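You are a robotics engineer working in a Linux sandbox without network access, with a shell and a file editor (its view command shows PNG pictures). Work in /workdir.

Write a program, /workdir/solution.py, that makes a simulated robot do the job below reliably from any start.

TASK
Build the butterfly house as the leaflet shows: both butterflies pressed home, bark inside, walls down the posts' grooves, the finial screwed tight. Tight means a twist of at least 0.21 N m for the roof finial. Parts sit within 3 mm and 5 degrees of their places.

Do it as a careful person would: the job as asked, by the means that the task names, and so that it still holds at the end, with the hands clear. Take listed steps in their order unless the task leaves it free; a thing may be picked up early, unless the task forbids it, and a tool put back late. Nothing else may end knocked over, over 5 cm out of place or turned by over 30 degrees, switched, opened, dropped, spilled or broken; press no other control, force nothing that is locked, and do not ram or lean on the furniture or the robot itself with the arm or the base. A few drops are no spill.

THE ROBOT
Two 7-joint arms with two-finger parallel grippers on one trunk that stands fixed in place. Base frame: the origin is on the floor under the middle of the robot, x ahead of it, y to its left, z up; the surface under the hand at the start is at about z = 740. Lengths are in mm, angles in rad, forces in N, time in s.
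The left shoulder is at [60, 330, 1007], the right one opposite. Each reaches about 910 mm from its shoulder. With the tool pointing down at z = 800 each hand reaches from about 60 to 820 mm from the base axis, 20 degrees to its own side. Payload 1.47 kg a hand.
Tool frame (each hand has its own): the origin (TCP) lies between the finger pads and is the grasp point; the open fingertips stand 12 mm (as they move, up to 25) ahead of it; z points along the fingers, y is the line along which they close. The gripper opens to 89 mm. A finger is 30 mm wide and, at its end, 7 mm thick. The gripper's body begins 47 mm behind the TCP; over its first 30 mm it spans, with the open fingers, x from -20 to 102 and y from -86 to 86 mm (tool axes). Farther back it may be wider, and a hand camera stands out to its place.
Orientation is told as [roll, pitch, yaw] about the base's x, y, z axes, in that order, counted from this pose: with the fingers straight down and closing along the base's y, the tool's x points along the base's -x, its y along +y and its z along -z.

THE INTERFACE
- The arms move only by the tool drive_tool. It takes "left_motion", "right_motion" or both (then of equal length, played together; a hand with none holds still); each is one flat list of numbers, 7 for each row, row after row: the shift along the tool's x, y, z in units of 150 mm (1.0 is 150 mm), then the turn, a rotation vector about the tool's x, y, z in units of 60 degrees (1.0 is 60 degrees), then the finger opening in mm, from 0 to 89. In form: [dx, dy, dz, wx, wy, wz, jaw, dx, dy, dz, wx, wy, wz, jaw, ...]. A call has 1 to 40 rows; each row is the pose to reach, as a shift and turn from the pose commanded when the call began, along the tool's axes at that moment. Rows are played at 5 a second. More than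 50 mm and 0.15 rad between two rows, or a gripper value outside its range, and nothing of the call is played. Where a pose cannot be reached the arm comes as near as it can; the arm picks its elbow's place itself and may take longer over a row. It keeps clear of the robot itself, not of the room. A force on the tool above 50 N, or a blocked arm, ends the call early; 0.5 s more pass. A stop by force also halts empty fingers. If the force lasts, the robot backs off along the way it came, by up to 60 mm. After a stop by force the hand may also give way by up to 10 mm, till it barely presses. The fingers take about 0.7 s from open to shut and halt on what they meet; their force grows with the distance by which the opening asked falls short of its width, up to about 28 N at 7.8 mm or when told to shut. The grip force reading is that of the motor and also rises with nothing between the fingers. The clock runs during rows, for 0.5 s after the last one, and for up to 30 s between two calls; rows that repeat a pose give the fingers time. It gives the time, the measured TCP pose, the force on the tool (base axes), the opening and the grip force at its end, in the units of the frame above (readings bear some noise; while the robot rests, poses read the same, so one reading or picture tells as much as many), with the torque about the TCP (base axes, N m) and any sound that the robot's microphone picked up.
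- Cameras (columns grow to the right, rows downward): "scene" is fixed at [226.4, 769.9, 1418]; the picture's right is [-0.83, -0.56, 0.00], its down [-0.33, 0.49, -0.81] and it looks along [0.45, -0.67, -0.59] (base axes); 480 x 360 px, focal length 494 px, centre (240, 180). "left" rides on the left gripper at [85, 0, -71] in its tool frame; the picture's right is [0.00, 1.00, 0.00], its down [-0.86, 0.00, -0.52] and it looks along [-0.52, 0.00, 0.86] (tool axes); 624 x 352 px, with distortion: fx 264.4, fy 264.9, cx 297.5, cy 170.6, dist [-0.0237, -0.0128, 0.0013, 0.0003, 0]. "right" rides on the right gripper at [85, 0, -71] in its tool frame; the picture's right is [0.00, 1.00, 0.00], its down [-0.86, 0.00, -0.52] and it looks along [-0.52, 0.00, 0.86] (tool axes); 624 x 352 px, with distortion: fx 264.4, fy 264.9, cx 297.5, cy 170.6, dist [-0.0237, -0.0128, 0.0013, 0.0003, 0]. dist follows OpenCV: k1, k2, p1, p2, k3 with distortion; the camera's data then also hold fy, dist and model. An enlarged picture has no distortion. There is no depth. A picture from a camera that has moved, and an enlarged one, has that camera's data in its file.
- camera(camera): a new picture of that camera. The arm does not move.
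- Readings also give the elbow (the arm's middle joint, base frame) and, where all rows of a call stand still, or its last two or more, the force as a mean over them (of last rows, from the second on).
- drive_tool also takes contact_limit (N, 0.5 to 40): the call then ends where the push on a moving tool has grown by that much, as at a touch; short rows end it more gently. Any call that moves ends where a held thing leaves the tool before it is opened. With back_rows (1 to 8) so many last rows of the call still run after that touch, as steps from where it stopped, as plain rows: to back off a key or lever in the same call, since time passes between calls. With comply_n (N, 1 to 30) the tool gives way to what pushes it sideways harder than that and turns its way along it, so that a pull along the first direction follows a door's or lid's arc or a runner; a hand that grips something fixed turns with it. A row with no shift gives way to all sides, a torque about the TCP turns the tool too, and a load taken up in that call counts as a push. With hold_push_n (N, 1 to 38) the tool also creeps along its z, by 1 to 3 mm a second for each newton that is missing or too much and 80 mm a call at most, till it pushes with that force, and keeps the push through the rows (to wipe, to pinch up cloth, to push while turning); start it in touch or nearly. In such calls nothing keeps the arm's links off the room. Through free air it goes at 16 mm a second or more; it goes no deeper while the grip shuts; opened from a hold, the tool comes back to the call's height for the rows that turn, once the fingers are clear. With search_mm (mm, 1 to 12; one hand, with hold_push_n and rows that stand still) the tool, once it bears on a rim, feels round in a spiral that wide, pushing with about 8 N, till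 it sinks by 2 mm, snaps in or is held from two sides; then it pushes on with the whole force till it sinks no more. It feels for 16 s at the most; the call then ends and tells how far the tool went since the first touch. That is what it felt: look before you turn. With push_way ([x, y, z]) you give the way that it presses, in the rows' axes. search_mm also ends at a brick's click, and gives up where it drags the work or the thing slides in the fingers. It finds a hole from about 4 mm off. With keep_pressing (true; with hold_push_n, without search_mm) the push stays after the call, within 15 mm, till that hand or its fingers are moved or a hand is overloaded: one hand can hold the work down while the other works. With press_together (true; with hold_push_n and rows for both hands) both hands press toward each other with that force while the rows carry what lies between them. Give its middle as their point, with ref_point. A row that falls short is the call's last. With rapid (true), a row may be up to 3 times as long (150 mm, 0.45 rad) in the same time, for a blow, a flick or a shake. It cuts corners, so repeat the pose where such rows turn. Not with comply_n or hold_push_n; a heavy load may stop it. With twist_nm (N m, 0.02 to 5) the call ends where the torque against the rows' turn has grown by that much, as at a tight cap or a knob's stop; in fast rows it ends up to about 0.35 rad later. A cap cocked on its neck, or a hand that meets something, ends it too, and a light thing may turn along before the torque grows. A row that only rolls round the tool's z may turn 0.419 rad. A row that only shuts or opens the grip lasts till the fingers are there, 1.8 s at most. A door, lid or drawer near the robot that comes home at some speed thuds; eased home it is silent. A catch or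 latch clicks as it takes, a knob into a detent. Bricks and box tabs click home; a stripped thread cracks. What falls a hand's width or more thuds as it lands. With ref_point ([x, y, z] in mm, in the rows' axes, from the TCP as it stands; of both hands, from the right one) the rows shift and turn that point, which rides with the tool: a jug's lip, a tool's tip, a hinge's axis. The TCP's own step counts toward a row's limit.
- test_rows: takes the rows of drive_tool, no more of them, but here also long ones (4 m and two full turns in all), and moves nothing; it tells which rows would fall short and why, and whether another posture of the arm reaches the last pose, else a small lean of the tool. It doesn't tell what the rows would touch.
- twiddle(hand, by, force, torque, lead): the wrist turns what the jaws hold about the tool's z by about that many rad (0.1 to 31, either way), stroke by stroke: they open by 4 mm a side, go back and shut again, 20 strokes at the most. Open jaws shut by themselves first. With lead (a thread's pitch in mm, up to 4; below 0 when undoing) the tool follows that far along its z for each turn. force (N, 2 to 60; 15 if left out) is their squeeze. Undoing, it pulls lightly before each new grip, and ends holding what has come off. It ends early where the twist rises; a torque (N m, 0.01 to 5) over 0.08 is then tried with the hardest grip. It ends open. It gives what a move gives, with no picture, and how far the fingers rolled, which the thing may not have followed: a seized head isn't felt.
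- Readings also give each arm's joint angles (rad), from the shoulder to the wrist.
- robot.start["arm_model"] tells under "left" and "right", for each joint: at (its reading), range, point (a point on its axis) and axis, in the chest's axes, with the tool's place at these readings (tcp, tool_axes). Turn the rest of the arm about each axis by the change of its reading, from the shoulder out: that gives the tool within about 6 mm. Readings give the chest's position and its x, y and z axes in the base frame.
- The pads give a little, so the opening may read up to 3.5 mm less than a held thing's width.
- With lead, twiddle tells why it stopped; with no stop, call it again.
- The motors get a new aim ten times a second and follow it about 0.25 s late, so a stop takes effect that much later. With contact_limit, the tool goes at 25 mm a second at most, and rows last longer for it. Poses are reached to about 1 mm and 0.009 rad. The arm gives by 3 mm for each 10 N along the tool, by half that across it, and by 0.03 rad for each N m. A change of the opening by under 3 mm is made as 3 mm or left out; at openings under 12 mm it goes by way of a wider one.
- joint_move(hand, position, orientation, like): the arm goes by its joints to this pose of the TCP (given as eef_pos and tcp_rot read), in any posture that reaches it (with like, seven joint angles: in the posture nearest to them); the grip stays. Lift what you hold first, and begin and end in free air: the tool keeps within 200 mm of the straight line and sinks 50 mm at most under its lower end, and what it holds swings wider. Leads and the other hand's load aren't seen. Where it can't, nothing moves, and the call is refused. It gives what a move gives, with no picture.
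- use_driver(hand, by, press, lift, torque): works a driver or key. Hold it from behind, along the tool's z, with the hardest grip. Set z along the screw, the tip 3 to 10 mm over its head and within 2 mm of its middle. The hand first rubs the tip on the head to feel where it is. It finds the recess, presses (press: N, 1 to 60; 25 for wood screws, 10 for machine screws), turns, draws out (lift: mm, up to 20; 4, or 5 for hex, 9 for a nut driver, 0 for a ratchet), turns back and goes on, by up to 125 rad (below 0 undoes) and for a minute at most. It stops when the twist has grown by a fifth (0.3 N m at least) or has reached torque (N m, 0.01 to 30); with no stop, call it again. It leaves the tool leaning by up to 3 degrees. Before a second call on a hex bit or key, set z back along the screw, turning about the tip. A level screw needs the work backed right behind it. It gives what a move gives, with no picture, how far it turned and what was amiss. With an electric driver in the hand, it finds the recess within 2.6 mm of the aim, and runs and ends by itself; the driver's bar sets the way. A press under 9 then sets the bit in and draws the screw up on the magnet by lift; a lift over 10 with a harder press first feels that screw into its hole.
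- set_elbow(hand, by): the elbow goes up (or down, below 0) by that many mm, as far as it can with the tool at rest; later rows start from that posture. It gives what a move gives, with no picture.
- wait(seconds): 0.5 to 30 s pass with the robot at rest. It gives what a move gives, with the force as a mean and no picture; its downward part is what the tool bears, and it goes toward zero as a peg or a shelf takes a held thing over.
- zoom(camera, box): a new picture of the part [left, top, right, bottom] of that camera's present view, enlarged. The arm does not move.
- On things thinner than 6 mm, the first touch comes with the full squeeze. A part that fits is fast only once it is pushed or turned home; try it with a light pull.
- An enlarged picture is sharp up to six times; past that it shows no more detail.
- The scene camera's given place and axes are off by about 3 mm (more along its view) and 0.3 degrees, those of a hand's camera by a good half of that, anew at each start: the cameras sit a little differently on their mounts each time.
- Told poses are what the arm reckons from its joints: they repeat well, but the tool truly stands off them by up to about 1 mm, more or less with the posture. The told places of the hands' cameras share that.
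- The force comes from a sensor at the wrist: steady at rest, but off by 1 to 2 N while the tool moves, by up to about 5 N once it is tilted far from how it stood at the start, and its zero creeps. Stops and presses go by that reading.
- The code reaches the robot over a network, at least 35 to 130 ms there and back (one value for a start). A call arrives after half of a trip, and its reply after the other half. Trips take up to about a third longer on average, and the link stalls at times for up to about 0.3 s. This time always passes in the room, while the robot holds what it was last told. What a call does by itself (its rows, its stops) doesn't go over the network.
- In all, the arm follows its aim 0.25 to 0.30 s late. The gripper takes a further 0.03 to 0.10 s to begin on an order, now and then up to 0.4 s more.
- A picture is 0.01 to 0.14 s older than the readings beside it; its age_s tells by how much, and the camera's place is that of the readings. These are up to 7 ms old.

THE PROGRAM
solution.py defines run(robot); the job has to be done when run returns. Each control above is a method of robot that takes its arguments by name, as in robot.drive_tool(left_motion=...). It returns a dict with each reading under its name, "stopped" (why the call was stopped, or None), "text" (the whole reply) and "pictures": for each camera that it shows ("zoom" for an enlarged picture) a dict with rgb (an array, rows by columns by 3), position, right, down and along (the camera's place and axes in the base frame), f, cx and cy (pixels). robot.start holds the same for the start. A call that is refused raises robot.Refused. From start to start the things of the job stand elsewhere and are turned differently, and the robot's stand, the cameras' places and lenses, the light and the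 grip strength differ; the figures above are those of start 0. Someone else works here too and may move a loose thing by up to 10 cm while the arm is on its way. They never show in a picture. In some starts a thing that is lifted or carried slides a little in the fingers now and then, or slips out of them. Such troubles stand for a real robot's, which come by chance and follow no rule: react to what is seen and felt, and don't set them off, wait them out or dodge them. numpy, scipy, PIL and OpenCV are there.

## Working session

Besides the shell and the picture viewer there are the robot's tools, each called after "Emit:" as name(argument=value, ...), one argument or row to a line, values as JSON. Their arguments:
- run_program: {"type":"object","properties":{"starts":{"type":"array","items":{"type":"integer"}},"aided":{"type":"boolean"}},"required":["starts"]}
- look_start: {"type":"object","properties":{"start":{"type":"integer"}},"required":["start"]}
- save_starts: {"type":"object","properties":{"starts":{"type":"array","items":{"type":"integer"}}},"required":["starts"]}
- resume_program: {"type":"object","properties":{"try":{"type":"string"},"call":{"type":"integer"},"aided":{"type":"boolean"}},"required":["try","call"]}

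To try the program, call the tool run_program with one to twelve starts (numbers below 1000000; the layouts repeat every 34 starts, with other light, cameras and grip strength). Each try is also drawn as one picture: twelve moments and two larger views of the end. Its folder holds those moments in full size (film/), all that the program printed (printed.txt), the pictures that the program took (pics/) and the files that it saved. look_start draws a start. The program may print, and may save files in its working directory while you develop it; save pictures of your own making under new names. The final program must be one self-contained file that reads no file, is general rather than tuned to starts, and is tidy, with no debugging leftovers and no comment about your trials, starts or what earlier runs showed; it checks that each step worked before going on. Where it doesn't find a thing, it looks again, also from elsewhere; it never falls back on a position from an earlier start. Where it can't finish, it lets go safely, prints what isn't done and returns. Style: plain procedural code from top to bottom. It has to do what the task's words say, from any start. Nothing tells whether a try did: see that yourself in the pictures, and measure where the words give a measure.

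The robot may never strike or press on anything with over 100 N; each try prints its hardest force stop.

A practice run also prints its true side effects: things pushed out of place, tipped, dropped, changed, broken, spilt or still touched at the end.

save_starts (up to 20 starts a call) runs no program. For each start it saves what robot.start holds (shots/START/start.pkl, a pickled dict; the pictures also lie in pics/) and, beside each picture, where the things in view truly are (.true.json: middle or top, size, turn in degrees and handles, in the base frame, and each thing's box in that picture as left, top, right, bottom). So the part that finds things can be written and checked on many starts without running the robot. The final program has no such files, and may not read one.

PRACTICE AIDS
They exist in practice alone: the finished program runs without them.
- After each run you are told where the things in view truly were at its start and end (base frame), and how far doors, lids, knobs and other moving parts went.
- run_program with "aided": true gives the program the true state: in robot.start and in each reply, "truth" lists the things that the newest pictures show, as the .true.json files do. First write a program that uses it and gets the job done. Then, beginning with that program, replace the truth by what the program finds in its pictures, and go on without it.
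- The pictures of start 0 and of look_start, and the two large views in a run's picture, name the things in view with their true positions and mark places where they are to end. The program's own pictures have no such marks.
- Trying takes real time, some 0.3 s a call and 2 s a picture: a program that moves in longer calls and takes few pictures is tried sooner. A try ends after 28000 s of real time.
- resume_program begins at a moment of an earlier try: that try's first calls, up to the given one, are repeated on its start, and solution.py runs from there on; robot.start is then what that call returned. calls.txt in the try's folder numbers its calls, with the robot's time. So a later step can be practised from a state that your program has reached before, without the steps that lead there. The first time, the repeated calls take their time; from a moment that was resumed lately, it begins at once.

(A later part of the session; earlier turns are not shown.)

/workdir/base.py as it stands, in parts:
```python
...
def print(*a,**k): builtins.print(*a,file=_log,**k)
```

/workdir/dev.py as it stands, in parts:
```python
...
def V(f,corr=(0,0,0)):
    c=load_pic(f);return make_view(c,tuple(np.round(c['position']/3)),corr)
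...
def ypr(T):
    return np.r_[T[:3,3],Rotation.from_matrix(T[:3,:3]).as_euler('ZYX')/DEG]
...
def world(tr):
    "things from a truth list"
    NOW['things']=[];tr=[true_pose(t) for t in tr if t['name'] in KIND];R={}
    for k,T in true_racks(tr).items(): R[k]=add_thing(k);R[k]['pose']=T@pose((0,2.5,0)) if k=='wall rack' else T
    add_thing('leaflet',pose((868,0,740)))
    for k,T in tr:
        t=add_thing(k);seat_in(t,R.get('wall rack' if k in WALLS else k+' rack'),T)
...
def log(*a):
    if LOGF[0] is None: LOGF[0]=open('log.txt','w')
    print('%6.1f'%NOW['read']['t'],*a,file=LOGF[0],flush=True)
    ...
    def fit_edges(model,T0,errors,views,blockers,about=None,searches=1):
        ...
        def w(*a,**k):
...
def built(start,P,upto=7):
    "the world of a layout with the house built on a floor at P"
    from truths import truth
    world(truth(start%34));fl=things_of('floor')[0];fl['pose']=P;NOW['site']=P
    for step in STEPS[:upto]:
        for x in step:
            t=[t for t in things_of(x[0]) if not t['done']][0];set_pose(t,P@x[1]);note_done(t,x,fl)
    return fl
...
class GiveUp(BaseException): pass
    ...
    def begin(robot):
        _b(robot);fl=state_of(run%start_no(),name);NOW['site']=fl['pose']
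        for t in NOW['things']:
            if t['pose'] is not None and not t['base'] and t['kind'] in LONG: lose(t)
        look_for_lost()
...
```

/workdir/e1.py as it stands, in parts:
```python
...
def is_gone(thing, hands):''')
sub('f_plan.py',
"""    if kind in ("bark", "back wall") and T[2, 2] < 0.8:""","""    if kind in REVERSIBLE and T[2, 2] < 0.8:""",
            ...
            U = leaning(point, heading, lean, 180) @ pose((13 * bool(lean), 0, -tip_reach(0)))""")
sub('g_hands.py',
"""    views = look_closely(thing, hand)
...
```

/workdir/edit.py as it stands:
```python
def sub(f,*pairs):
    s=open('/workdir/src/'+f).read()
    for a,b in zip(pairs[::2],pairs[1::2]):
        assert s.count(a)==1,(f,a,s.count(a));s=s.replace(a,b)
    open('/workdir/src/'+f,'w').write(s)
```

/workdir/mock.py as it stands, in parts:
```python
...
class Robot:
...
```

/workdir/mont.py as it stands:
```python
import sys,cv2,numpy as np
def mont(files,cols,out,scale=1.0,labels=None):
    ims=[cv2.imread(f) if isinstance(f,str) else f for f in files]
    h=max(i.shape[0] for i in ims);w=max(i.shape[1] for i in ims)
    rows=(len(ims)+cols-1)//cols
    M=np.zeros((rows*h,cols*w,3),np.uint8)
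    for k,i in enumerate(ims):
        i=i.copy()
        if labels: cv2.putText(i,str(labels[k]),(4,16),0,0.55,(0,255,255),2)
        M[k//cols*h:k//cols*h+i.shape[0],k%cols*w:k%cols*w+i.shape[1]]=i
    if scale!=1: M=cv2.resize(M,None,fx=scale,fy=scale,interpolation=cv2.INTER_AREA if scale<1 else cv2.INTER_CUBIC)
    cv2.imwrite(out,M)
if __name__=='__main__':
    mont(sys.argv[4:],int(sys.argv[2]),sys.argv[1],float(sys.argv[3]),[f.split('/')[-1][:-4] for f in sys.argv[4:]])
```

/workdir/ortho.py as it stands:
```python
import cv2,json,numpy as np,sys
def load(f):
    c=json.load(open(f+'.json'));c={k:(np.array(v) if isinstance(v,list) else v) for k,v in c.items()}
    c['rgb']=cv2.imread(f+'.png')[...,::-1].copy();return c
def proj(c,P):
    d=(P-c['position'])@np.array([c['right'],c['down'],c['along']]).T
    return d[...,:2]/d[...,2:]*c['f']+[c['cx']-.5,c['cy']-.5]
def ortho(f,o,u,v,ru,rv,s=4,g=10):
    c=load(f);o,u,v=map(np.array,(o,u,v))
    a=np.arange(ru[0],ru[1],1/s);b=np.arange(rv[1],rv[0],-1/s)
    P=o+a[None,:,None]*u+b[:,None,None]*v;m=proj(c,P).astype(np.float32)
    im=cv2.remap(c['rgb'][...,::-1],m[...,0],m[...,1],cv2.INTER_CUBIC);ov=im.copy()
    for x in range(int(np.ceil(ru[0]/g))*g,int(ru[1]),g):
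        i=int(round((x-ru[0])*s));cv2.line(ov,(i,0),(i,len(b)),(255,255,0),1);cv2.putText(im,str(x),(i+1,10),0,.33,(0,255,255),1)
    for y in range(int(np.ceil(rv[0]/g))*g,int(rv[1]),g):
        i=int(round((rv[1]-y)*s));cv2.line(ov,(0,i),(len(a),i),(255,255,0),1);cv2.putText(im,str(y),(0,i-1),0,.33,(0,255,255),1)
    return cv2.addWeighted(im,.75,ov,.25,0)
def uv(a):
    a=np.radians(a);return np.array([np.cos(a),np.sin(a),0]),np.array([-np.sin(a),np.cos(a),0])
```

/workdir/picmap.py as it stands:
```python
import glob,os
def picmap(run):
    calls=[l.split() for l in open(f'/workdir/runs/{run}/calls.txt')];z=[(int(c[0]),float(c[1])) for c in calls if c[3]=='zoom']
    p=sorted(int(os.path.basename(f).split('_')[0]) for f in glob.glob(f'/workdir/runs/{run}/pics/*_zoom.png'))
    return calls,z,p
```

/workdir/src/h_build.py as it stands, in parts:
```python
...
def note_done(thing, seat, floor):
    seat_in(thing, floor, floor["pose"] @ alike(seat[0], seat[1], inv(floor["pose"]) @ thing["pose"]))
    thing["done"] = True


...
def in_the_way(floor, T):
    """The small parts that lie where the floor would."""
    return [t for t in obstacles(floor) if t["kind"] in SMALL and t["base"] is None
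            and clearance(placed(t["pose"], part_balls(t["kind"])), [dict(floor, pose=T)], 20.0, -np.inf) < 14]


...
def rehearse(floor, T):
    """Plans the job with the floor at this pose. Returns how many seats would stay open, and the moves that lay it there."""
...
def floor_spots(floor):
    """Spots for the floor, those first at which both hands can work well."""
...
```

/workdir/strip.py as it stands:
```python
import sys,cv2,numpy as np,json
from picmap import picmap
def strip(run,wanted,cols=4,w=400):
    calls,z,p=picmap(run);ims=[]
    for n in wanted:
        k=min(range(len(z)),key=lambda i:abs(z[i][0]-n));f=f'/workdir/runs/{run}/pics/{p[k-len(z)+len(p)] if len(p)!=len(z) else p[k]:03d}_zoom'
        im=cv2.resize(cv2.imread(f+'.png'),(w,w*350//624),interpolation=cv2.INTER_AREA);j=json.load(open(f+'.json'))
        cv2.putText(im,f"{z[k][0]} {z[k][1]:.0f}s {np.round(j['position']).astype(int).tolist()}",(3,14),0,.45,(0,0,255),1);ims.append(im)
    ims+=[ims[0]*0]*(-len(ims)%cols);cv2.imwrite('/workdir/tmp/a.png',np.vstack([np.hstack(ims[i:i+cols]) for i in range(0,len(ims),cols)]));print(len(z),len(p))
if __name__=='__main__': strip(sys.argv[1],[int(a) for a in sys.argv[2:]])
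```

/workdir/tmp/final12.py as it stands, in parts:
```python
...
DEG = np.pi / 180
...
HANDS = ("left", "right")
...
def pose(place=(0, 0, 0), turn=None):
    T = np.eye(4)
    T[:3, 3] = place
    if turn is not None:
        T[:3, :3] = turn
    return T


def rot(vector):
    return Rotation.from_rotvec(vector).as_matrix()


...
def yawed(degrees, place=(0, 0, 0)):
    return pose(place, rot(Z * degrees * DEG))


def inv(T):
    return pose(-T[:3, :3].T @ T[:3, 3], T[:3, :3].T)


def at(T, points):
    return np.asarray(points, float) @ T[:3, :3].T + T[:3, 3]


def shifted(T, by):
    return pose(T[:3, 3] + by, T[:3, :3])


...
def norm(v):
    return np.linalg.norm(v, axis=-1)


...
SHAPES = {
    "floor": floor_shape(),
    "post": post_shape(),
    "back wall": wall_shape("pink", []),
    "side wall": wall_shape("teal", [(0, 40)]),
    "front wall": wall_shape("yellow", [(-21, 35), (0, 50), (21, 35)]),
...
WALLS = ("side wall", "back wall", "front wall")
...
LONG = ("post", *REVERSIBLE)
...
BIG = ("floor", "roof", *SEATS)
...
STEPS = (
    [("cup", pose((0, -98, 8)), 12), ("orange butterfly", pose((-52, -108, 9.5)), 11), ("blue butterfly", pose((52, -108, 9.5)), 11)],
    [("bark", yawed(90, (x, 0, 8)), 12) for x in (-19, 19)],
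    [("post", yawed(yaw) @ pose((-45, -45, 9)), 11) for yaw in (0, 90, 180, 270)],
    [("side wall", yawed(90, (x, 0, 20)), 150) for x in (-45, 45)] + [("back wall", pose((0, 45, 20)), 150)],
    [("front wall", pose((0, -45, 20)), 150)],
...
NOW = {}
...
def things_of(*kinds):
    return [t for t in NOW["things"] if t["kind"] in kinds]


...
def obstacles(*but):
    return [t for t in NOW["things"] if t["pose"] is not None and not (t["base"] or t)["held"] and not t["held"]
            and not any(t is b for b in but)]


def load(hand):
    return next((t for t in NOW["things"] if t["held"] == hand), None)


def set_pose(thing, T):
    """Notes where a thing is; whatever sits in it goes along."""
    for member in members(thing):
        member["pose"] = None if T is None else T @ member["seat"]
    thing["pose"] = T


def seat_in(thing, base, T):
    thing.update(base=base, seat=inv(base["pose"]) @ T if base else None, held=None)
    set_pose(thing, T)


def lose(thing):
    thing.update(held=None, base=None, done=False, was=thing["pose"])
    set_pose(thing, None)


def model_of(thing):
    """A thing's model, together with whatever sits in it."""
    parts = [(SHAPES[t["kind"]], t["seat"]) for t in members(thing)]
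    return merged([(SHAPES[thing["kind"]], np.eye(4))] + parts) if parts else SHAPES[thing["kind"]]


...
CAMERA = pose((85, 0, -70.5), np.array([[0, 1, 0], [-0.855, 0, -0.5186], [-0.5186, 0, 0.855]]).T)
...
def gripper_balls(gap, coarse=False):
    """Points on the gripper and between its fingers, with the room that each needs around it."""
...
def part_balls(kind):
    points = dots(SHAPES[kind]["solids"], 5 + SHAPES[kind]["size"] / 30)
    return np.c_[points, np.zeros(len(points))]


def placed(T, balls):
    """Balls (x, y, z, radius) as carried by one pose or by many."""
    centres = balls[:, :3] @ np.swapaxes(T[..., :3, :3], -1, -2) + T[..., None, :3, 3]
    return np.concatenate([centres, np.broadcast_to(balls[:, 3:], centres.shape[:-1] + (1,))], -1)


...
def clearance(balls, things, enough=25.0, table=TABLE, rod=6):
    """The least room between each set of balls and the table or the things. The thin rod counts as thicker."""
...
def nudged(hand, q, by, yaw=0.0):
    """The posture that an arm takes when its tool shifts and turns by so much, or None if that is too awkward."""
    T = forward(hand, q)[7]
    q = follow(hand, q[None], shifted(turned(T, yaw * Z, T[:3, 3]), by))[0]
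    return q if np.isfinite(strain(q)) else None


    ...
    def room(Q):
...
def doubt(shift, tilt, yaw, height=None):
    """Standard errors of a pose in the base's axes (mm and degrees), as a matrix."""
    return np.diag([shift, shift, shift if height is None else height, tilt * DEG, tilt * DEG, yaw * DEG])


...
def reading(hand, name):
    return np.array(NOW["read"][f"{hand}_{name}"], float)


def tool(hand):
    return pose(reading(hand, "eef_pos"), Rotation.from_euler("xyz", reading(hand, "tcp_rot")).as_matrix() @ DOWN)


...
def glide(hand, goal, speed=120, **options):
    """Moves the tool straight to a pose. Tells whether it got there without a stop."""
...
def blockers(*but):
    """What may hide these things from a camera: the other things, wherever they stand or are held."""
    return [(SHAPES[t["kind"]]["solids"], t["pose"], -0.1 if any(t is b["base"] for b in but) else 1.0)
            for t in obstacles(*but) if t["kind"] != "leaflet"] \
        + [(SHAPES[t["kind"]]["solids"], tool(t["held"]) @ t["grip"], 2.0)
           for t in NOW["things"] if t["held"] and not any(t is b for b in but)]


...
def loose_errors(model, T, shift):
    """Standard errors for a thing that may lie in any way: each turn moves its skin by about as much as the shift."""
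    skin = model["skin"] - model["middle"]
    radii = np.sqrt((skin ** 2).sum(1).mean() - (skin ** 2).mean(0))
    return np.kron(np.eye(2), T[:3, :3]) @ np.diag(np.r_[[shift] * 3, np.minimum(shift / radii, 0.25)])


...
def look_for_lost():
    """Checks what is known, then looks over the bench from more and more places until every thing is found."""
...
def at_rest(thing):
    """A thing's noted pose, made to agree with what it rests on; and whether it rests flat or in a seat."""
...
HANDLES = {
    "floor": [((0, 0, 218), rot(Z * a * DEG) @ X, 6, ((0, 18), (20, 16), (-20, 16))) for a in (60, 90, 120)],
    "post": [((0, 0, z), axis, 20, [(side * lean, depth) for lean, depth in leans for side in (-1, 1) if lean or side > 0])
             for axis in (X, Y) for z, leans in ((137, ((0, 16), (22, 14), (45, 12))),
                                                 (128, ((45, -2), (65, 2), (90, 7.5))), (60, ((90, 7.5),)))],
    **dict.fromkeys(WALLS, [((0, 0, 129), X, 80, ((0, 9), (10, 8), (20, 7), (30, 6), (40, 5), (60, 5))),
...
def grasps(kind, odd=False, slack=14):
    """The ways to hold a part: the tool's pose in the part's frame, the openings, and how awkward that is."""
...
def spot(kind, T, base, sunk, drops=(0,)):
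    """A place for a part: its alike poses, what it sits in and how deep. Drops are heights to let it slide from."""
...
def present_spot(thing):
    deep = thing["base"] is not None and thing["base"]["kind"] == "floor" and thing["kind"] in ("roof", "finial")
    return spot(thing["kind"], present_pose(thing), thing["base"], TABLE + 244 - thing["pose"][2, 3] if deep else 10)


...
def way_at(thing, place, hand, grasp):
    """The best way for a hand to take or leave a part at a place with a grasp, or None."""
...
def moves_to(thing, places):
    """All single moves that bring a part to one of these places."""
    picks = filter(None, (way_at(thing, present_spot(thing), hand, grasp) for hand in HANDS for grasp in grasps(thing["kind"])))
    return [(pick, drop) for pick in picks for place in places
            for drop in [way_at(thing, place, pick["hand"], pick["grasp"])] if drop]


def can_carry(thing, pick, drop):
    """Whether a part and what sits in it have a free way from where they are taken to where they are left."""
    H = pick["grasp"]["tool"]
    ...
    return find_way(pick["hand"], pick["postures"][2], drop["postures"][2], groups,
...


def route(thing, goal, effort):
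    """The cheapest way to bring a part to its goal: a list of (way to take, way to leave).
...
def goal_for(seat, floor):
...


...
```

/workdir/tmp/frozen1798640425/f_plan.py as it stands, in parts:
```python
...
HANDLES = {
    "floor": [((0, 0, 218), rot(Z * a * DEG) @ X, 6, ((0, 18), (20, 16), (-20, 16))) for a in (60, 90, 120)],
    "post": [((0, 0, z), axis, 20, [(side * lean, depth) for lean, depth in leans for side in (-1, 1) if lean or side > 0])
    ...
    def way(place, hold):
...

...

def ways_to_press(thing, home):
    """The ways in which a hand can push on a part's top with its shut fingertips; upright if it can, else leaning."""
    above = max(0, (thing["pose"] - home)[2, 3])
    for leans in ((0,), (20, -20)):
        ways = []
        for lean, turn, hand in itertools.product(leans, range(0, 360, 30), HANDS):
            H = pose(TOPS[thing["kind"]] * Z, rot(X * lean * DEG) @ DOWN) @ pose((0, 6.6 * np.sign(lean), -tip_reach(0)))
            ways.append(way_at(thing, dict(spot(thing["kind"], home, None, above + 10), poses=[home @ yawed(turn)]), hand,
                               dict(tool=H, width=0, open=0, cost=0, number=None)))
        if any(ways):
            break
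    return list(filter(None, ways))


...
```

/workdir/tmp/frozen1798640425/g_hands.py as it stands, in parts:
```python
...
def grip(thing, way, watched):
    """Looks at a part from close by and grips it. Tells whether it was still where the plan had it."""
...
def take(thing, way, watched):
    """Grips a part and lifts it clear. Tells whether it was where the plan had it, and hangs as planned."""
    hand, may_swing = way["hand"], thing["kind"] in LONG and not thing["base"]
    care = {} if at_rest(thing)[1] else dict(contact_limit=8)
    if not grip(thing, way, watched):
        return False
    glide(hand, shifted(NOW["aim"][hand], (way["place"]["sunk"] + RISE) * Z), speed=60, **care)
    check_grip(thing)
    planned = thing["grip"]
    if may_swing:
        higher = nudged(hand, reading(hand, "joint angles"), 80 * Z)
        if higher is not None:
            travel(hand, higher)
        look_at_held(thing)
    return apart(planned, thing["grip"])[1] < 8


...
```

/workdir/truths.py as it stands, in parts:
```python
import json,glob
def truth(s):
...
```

View /workdir/tmp/a.png

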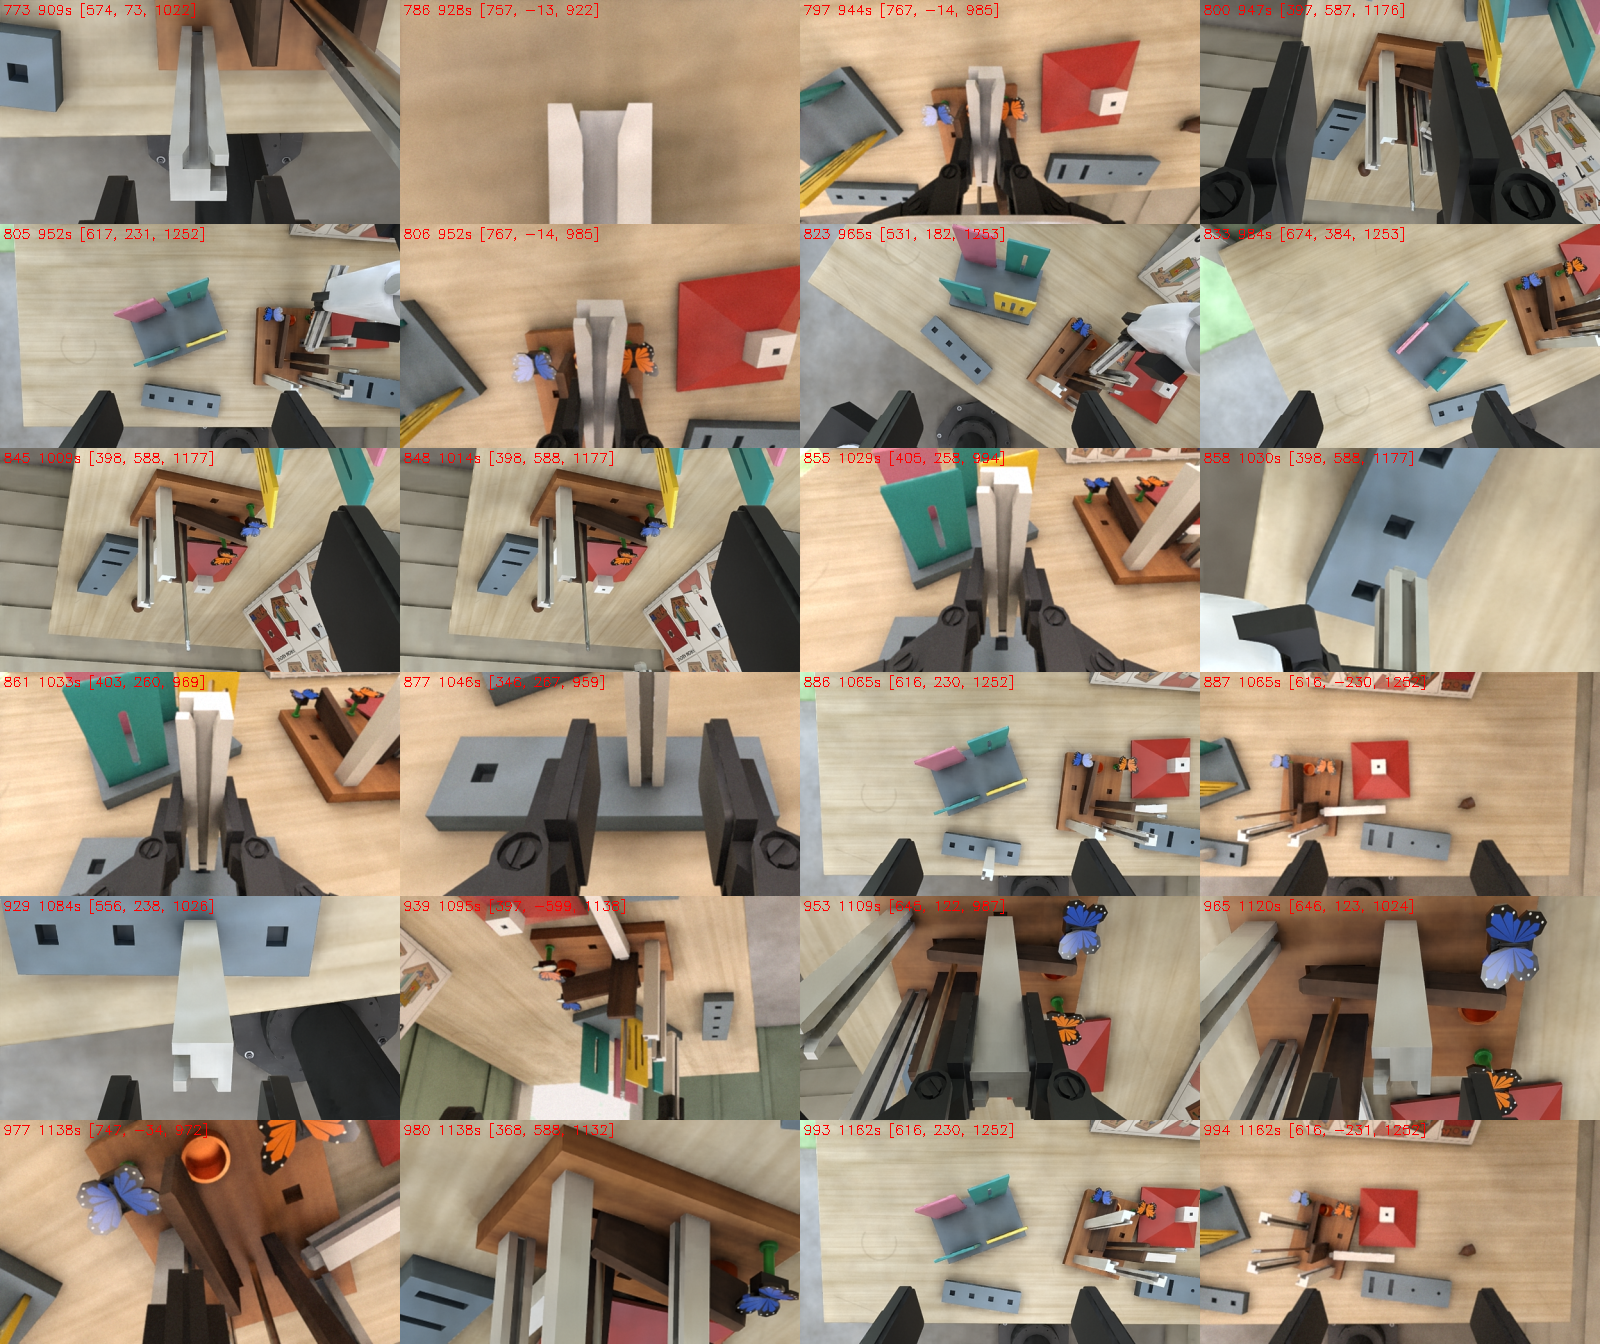

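```bash
cd /workdir && awk '{print $1,$2,$4}' runs/034_start63/calls.txt | awk '$3!="zoom" && $3!="wait"' | awk '$2>640 && $2<890' | awk '{printf "%s:%s%s ", $1,int($2),substr($3,1,1)} END{print ""}' | fold -w 220; python strip.py 034_start63 560 585 600 615 630 645 660 672 685 695 705 712 720 728 735 741 745 749 750 754 758 760 774 775
```

```text
515:642d 520:645d 522:649d 523:650d 524:652d 528:656d 531:660d 534:665d 537:670d 540:673d 546:677d 552:680d 554:682d 556:684d 558:687d 559:689d 561:691d 562:692d 567:696d 568:697d 569:699d 570:700j 574:705d 575:708j 580:
710d 582:714d 583:715d 584:717d 585:720d 588:723d 591:726d 592:729d 593:730d 594:732d 595:733d 596:735j 597:737j 598:739j 631:753j 632:755d 633:757j 638:759d 640:763d 641:764d 642:766d 643:770d 644:772d 647:775d 650:777d
 651:785d 657:788d 663:791d 665:793d 667:795d 669:798d 670:800d 672:802d 673:803d 678:807d 681:809d 682:810j 683:813j 688:815d 690:819d 691:820d 692:822d 693:824d 694:826d 697:829d 700:832d 701:838d 707:842d 713:845d 715
:847d 717:849d 719:852d 720:854d 722:856d 723:857d 728:860d 731:864d 732:867j 733:868j 738:871d 740:875d 741:876d 742:877d 743:880d 746:884d 747:886d 752:889j 
811 811
```

View /workdir/tmp/a.png

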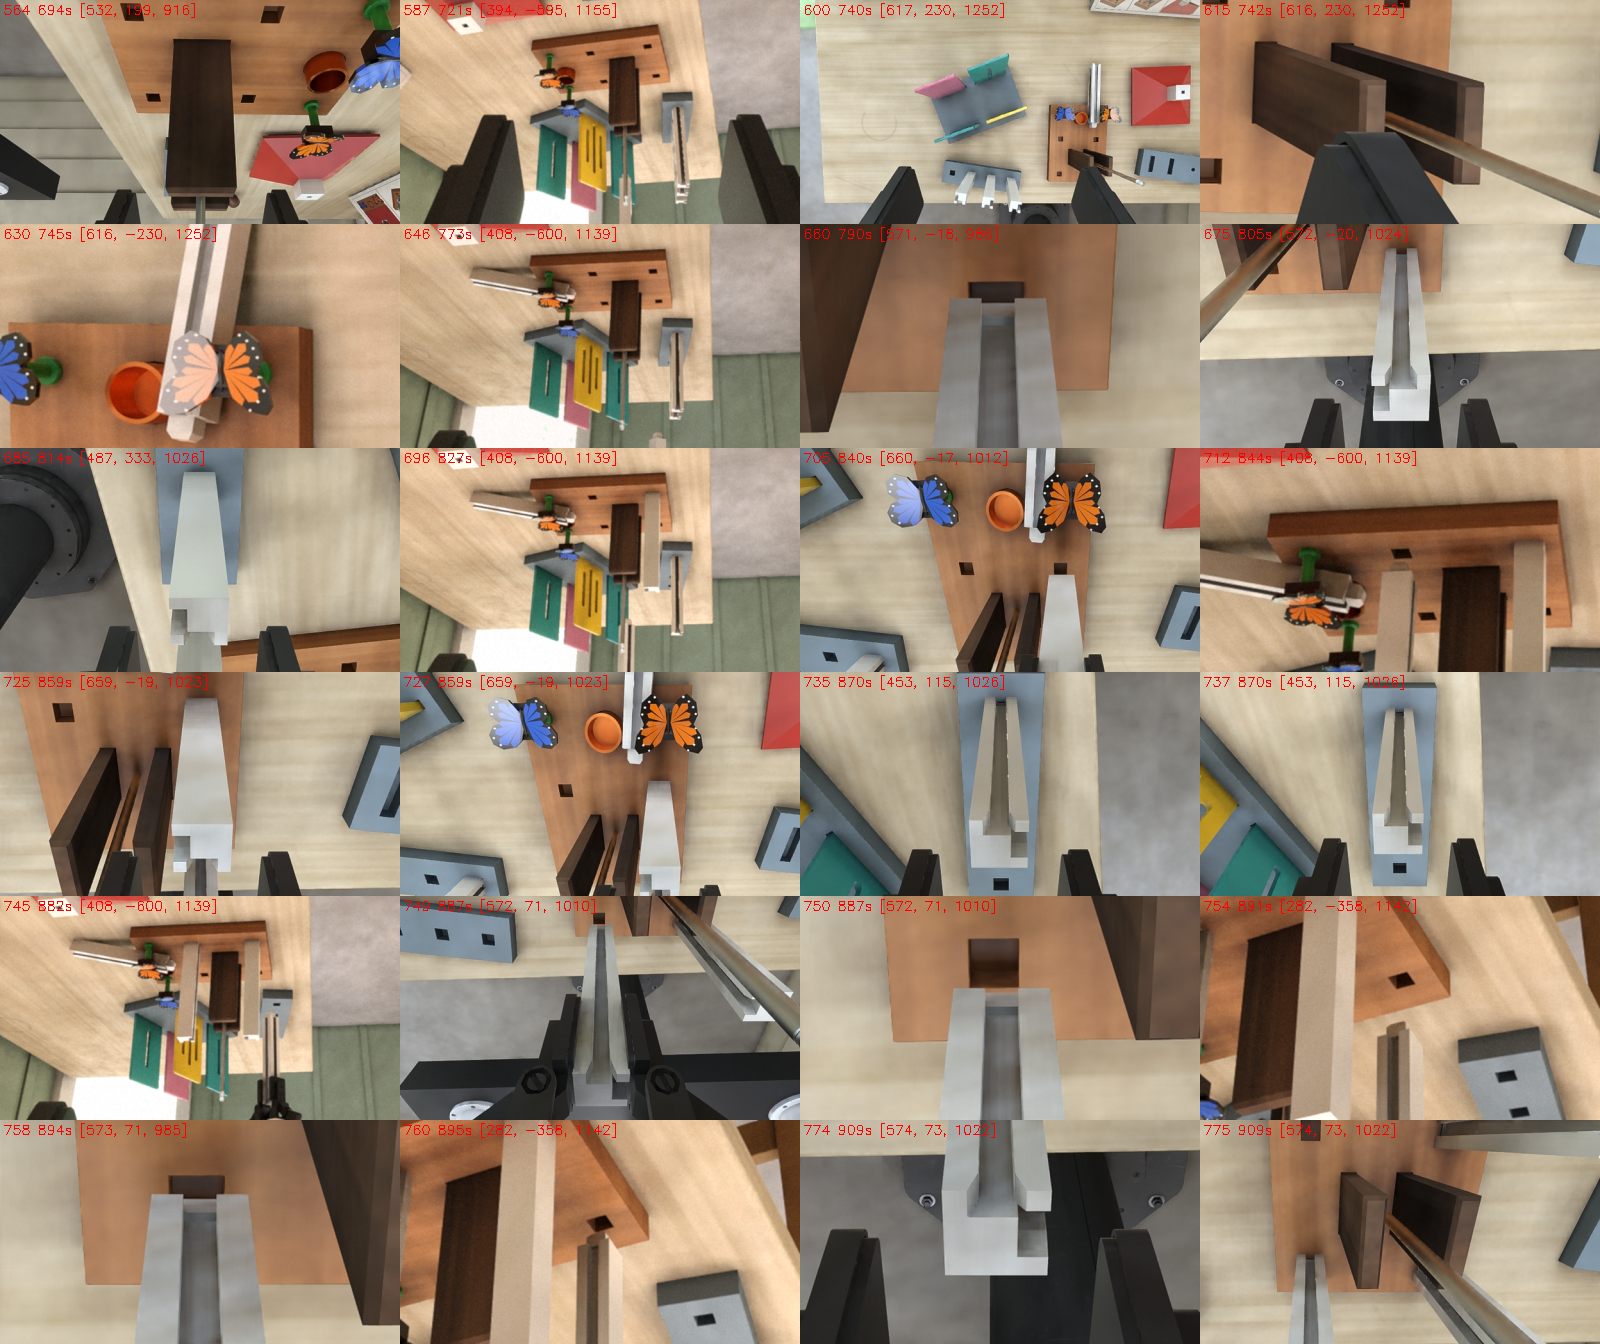

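```bash
cd /workdir && cat > t35.py <<'EOF'
import dev,mock,time,sys
from dev import *
from truths import truth
def picks(fl): return [(w['hand'][0],g['lean']) for h in HANDS for g in grasps('floor') for w in [way_at(fl,present_spot(fl),h,g)] if w]
old=HANDLES['floor']
sets={'old':old,'40':[(c,a,w,l+((40,14),(-40,14))) for c,a,w,l in old],'55':[(c,a,w,l+((40,14),(-40,14),(55,12),(-55,12))) for c,a,w,l in old]}
dev.begin(mock.Robot(0))
world(truth(33));fl=things_of('floor')[0];print(ypr(fl['pose']));fl['pose']=shifted(fl['pose'],(54,2,0))
for k,v in sets.items():
    HANDLES['floor']=v;grasps.cache_clear();print(k,picks(fl))
for k,v in sets.items():
    HANDLES['floor']=v;grasps.cache_clear();bad=[];n=0
    for s in range(34):
        world(truth(s));fl=things_of('floor')[0];P=fl['pose']
        for a in range(0,360,45):
          for d in (55,100):
            fl['pose']=shifted(P,d*rot(Z*a*DEG)@X)
            if clearance(placed(fl['pose'],part_balls('floor')),obstacles(fl),5.,-np.inf)<1: continue
            n+=1
            if not picks(fl): bad.append((s,*ypr(fl['pose'])[[0,1,3]].round().astype(int).tolist()))
    print(k,n,len(bad),bad[:30])
EOF
OMP_NUM_THREADS=1 timeout 500 python t35.py
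```

```text
[ 721.4   115.02  740.   -117.      0.      0.  ]
old []
40 [('l', 40), ('l', 40), ('r', 40), ('r', 40)]
55 [('l', 40), ('l', 40), ('l', 55), ('l', 55), ('l', 55), ('l', 55), ('r', 40), ('r', 40), ('r', 55), ('r', 55), ('r', 55), ('r', 55)]
old 239 17 [(5, 785, 61, -90), (7, 776, 25, -173), (8, 758, 0, -88), (8, 774, -71, -88), (9, 764, 40, -83), (11, 790, 39, -177), (20, 785, 50, -90), (21, 764, 89, -106), (21, 748, 50, -106), (21, 779, 18, -106), (24, 766, 74, -90), (28, 745, 0, -90), (30, 780, 9, -85), (30, 764, -30, -85), (31, 778, 9, -101), (32, 773, 64, -89), (33, 760, 76, -117)]
40 239 0 []
55 239 0 []
```

```bash
cd /workdir && cat > e3.py <<'EOF'
from edit import sub
sub('f_plan.py',
'''((0, 18), (20, 16), (-20, 16))) for a in (60, 90, 120)],''','''((0, 18), (20, 16), (-20, 16), (40, 14), (-40, 14)))
              for a in (60, 90, 120)],''',
'''def ways_to_press(thing, home):''','''def way_out(thing):
    """The shifts that draw a gripped part out from under whatever overhangs it, before it is lifted; often none."""
    hand, others = thing["held"], obstacles()
    groups = placed(thing["pose"], part_balls(thing["kind"])), placed(tool(hand), gripper_balls(round(thing["grasp"]["width"]), True))

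    def rooms(shifts, balls):
        return clearance(balls + np.c_[shifts, 0 * shifts[:, 0]][:, None], others, 3.0, -np.inf, 0)

    def depth(up, aside):
        shifts = np.r_[np.linspace(0 * Z, up, 3), np.linspace(up, up + aside, 9), np.linspace(up + aside, aside + 70 * Z, 12)]
        return sum((min(0, room[0]) - room).clip(0).max() for room in (rooms(shifts, balls) for balls in groups))

    straight = depth(0 * Z, 0 * Z)
    if straight < 2.5:
        return []
    ways = [(height * Z, length * rot(Z * heading * DEG) @ X)
            for height, length, heading in itertools.product((3, 10, 18), (15, 35, 55, 80), range(0, 360, 15))]
    costs = np.array([depth(up, aside) + norm(aside) / 80 for up, aside in ways])
    for k in np.argsort(costs)[:(costs < straight - 1).sum()]:
        up, aside = ways[k]
        if nudged(hand, reading(hand, "joint angles"), aside + 50 * Z) is not None:
            return [up, aside]
    return []


def ways_to_press(thing, home):''')
sub('g_hands.py',
'''    hand, may_swing = way["hand"], thing["kind"] in LONG and not thing["base"]
    care = {} if at_rest(thing)[1] else dict(contact_limit=8)
    if not grip(thing, way, watched):
        return False
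''','''    hand, loose = way["hand"], not thing["base"] and thing["kind"] not in BIG
    care = {} if at_rest(thing)[1] else dict(contact_limit=8)
    if not grip(thing, way, watched):
        return False
    for shift in way_out(thing) if loose else ():
        glide(hand, shifted(NOW["aim"][hand], shift), contact_limit=6)
''',
'''    if may_swing:''','''    if loose and thing["kind"] in LONG:''')
EOF
python e3.py && cat > t36.py <<'EOF'
import dev,mock,time,sys
from dev import *
from truths import truth
dev.begin(mock.Robot(0))
part=int(sys.argv[1])
for s,x,y,yaw in [(33,775,117,-117),(5,785,61,-90),(7,776,25,-173),(8,774,-71,-88),(9,764,40,-83),(11,790,39,-177),(20,785,50,-90),(21,779,18,-106),(24,766,74,-90),(28,745,0,-90),(30,764,-30,-85),(32,773,64,-89)][part::2]:
    world(truth(s));fl=things_of('floor')[0];fl['pose']=yawed(yaw,(x,y,740));t=time.time();o=[]
    for T in list(itertools.islice(floor_spots(fl),12)):
        m,mv=rehearse(fl,T);o.append(round(m,1))
        if m<0.1: break
    print(s,o,ypr(T)[[0,1,3]].round(),[(a['kind'],p['hand'],p['grasp']['lean']) for a,p,d in mv],round(time.time()-t),flush=True)
EOF
export OMP_NUM_THREADS=1; (timeout 500 python t36.py 0 & timeout 500 python t36.py 1; wait)
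```

```text
33 [inf, inf, 0.0] [550. 100. -90.] [('orange butterfly', 'right', 60), ('floor', 'left', 40)] 21
5 [1.0, inf, inf, 0.0] [570. 130. -90.] [('floor', 'left', 40)] 29
7 [0.0] [560. 100.  90.] [('blue butterfly', 'right', 20), ('floor', 'left', 40)] 14
8 [inf, inf, 0.0] [550. -35. -90.] [('finial', 'right', 45), ('blue butterfly', 'left', 80), ('floor', 'right', 40)] 15
9 [0.0] [550.  25. -90.] [('orange butterfly', 'right', 60), ('floor', 'left', 40)] 14
20 [0.0] [550.  55. -90.] [('floor', 'left', 40)] 16
11 [0.2, 0.0] [600.  85.  90.] [('floor', 'left', 40)] 30
24 [inf, 1.0, 1.0, inf, 0.0] [590. 115. -90.] [('floor', 'left', 40)] 41
21 [inf, 1.0, inf, inf, 0.0] [590. 100. -90.] [('finial', 'left', 60), ('floor', 'right', 40)] 34
30 [0.0] [550.  25. -90.] [('orange butterfly', 'right', 20), ('floor', 'right', 40)] 14
28 [inf, inf, 0.0] [ 560.   25. -100.] [('blue butterfly', 'right', 60), ('floor', 'left', 40)] 14
32 [inf, inf, inf, 1.0, inf, inf] [590. 100.  20.] [] 21
```

```bash
cd /workdir && cat >> dev.py <<'EOF'
def only_floor(lean):
    "practice only: site the floor with this lean, then stop"
    HANDLES['floor']=[(c,a,w,[x for x in l if abs(x[0])==lean]) for c,a,w,l in HANDLES['floor']];g=globals();_m=g['make_move']
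    def make_move(*a): NOW['vain searches']=9
    g['make_move']=make_move
def state63():
    g=globals();_b=g['begin'];_m=g['make_move']
    def begin(robot):
        _b(robot);fl=built(63,yawed(89,(588,-1,740)),2)
        for t,x in zip(things_of('post'),[x for x in STEPS[2] if not (at(fl['pose'],x[1][:3,3])[:2]>fl['pose'][:2,3]).all()]): set_pose(t,fl['pose']@x[1]);note_done(t,x,fl)
        lose(things_of('post')[3]);things_of('post')[3]['was']=pose((700,-20,760));look_for_lost()
    def make_move(seats,floor):
        if seats[0][0] in WALLS: NOW['vain searches']=9
        else: _m(seats,floor)
    _w=g['way_out']
    def way_out(t): r=_w(t);log('NOTE way out',r);return r
    g.update(begin=begin,make_move=make_move,way_out=way_out)
EOF
cat > t37.py <<'EOF'
import dev,mock,time,sys,glob,json
from dev import *
from truths import truth
from picmap import picmap
dev.begin(mock.Robot(0))
calls,z,p=picmap('034_start63');pic={c:p[i] for i,(c,t) in enumerate(z)}
vs=[V(f'runs/034_start63/pics/{pic[c]:03d}_zoom') for c in (705,727,600)]
for v in vs: v['blockers']=[]
best=max((fit_edges(SHAPES['floor'],yawed(yaw,(x,y,740)),doubt(5,.3,3),vs[1:2],[],searches=2) for x in (575,590,605) for y in (-10,5,20,35,50) for yaw in (90,)),key=lambda f:f['match']);print(ypr(best['pose']),best['match'])
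P=best['pose'];fl=built(63,P,2);th=things_of('post')[3];vs=[V(f'runs/034_start63/pics/{pic[c]:03d}_zoom') for c in (630,646,727)]
for v in vs: v['blockers']=[]
known=blockers(*things_of('post'));fs=[]
for roll in range(0,360,30):
  for y in (-28,-20):
    T=P@pose((y,-72,41),rot(X*98*DEG)@rot(Z*roll*DEG));fs.append(fit_edges(SHAPES['post'],T,loose_errors(SHAPES['post'],T,6),vs,known,searches=2))
f=max(fs,key=lambda f:f['match']);print(ypr(f['pose']),f['match'],at(f['pose'],[(0,0,0),(0,0,161)]));pickle.dump((P,f['pose']),open('tmp/c63.pkl','wb'))
seat_in(th,None,f['pose'])
r=route(th,goal_for([x for x in STEPS[2] if (at(P,x[1][:3,3])[:2]>P[:2,3]).all()][0],fl),2)
for pick,drop in r[:1]:
    h=pick['hand'];U=pick['pose']@pick['grasp']['tool'];print(h,pick['grasp']['lean'],ypr(U))
    dev.tool=lambda hand:U;dev.reading=lambda hand,n:pick['postures'][0];th.update(held=h,grasp=pick['grasp']);t=time.time();print(dev.way_out(th),time.time()-t)
EOF
cat > t38.py <<'EOF'
import dev,mock,time,sys
from dev import *
from truths import truth
dev.begin(mock.Robot(0))
world(truth(32));fl=things_of('floor')[0];print(ypr(fl['pose']));fl['pose']=yawed(-89,(773,64,740))
for T in list(itertools.islice(floor_spots(fl),12)):
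    mv=moves_to(fl,[spot('floor',T,None,0)]);print(ypr(T)[[0,1,3]].round(),[t['kind'] for t in in_the_way(fl,T)],len(mv),[can_carry(fl,*m) for m in sorted(mv,key=cost)[:4]])
EOF
export OMP_NUM_THREADS=1; (timeout 300 python t37.py & timeout 300 python t38.py > tmp/o38.txt; wait; cat tmp/o38.txt)
```

```text
[587.33  25.92 742.66  89.15  -0.15  -0.02] 0.4498892838979879
[641.6   -9.48 778.97  84.37   1.26 101.17] 0.5803379459028702 [[641.6   -9.48 778.97]
 [798.71 -25.66 747.78]]
[717.99  63.58 740.   -89.     0.     0.  ]
[580.  70.  90.] [] 0 []
[580. 115.  70.] [] 0 []
[560.  55. 160.] [] 2 [False, False]
[590. 115. -20.] [] 2 [True, False]
[590.  40. 130.] [] 0 []
[590. 100.  20.] [] 2 [False, False]
```

```bash
cd /workdir && cat > t37.py <<'EOF'
import dev,mock,time,sys,glob,json
from dev import *
from picmap import picmap
dev.begin(mock.Robot(0))
calls,z,p=picmap('034_start63');pic={c:p[i] for i,(c,t) in enumerate(z)}
def VV(cs):
    vs=[V(f'runs/034_start63/pics/{pic[c]:03d}_zoom') for c in cs]
    for v in vs: v['blockers']=[]
    return vs
fl=built(63,yawed(90,(587,26,740)),2);model=model_of(fl);vs=VV((587,600,705))
best=max((fit_edges(model,yawed(90,(x,y,740)),doubt(4,.2,2,.5),vs,[],searches=2) for x in (575,581,587) for y in (20,26,32,40,50)),key=lambda f:f['match']);print(ypr(best['pose']),best['match'])
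P=yawed(ypr(best['pose'])[3],(*best['pose'][:2,3],740));fl=built(63,P,2);th=things_of('post')[3];vs=VV((630,646,727))
for t,x in zip(things_of('post'),[x for x in STEPS[2] if not (at(P,x[1][:3,3])[:2]>P[:2,3]).all()]): set_pose(t,P@x[1]);note_done(t,x,fl)
known=blockers(th);fs=[]
for roll in range(0,360,30):
  for y in (-28,-20):
    T=P@pose((y,-72,41),rot(X*100*DEG)@rot(Z*roll*DEG));fs.append(fit_edges(SHAPES['post'],T,loose_errors(SHAPES['post'],T,6),vs,known,searches=2))
f=max(fs,key=lambda f:f['match']);print(ypr(f['pose']),f['match'],at(f['pose'],[(0,0,0),(0,0,161)]))
seat_in(th,None,f['pose'])
v=VV((786,))[0];U=inv(v['from base']);j=json.load(open(f'runs/034_start63/pics/{pic[797]:03d}_zoom.json'));print(j)
C=pose(j['position'],np.array([j['right'],j['down'],j['along']]).T)@inv(CAMERA);print(ypr(C),C[:3,2])
r=route(th,goal_for([x for x in STEPS[2] if (at(P,x[1][:3,3])[:2]>P[:2,3]).all()][0],fl),2)
for pick,drop in r[:1]:
    h=pick['hand'];U=pick['pose']@pick['grasp']['tool'];print(h,pick['grasp']['lean'],ypr(U))
    dev.tool=lambda hand:U;dev.reading=lambda hand,n:pick['postures'][0];th.update(held=h,grasp=pick['grasp']);t=time.time();print(dev.way_out(th),time.time()-t)
EOF
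export OMP_NUM_THREADS=1; timeout 300 python t37.py
```

```text
[574.24  26.56 741.06  89.27   0.07   0.01] 0.3517176045724437
[637.07  -1.55 774.41  84.23  -0.24 101.24] 0.5529789035514158 [[637.07  -1.55 774.41]
 [794.2  -17.28 743.03]]
{'position': [766.7, -13.9, 984.9], 'right': [-0.0916, -0.9958, 0.0133], 'down': [-0.9213, 0.0898, 0.3784], 'along': [-0.378, 0.0225, -0.9256], 'f': 218.2, 'cx': 287.1, 'cy': 169.9, 'age_s': 0.018}
[693.98  -8.31 901.97  -5.14  -9.   179.23] [ 0.15 -0.03 -0.99]
right 110 [ 727.67  -10.69  772.12   -5.8    -8.76 -179.76]
[] 0.0027604103088378906
```

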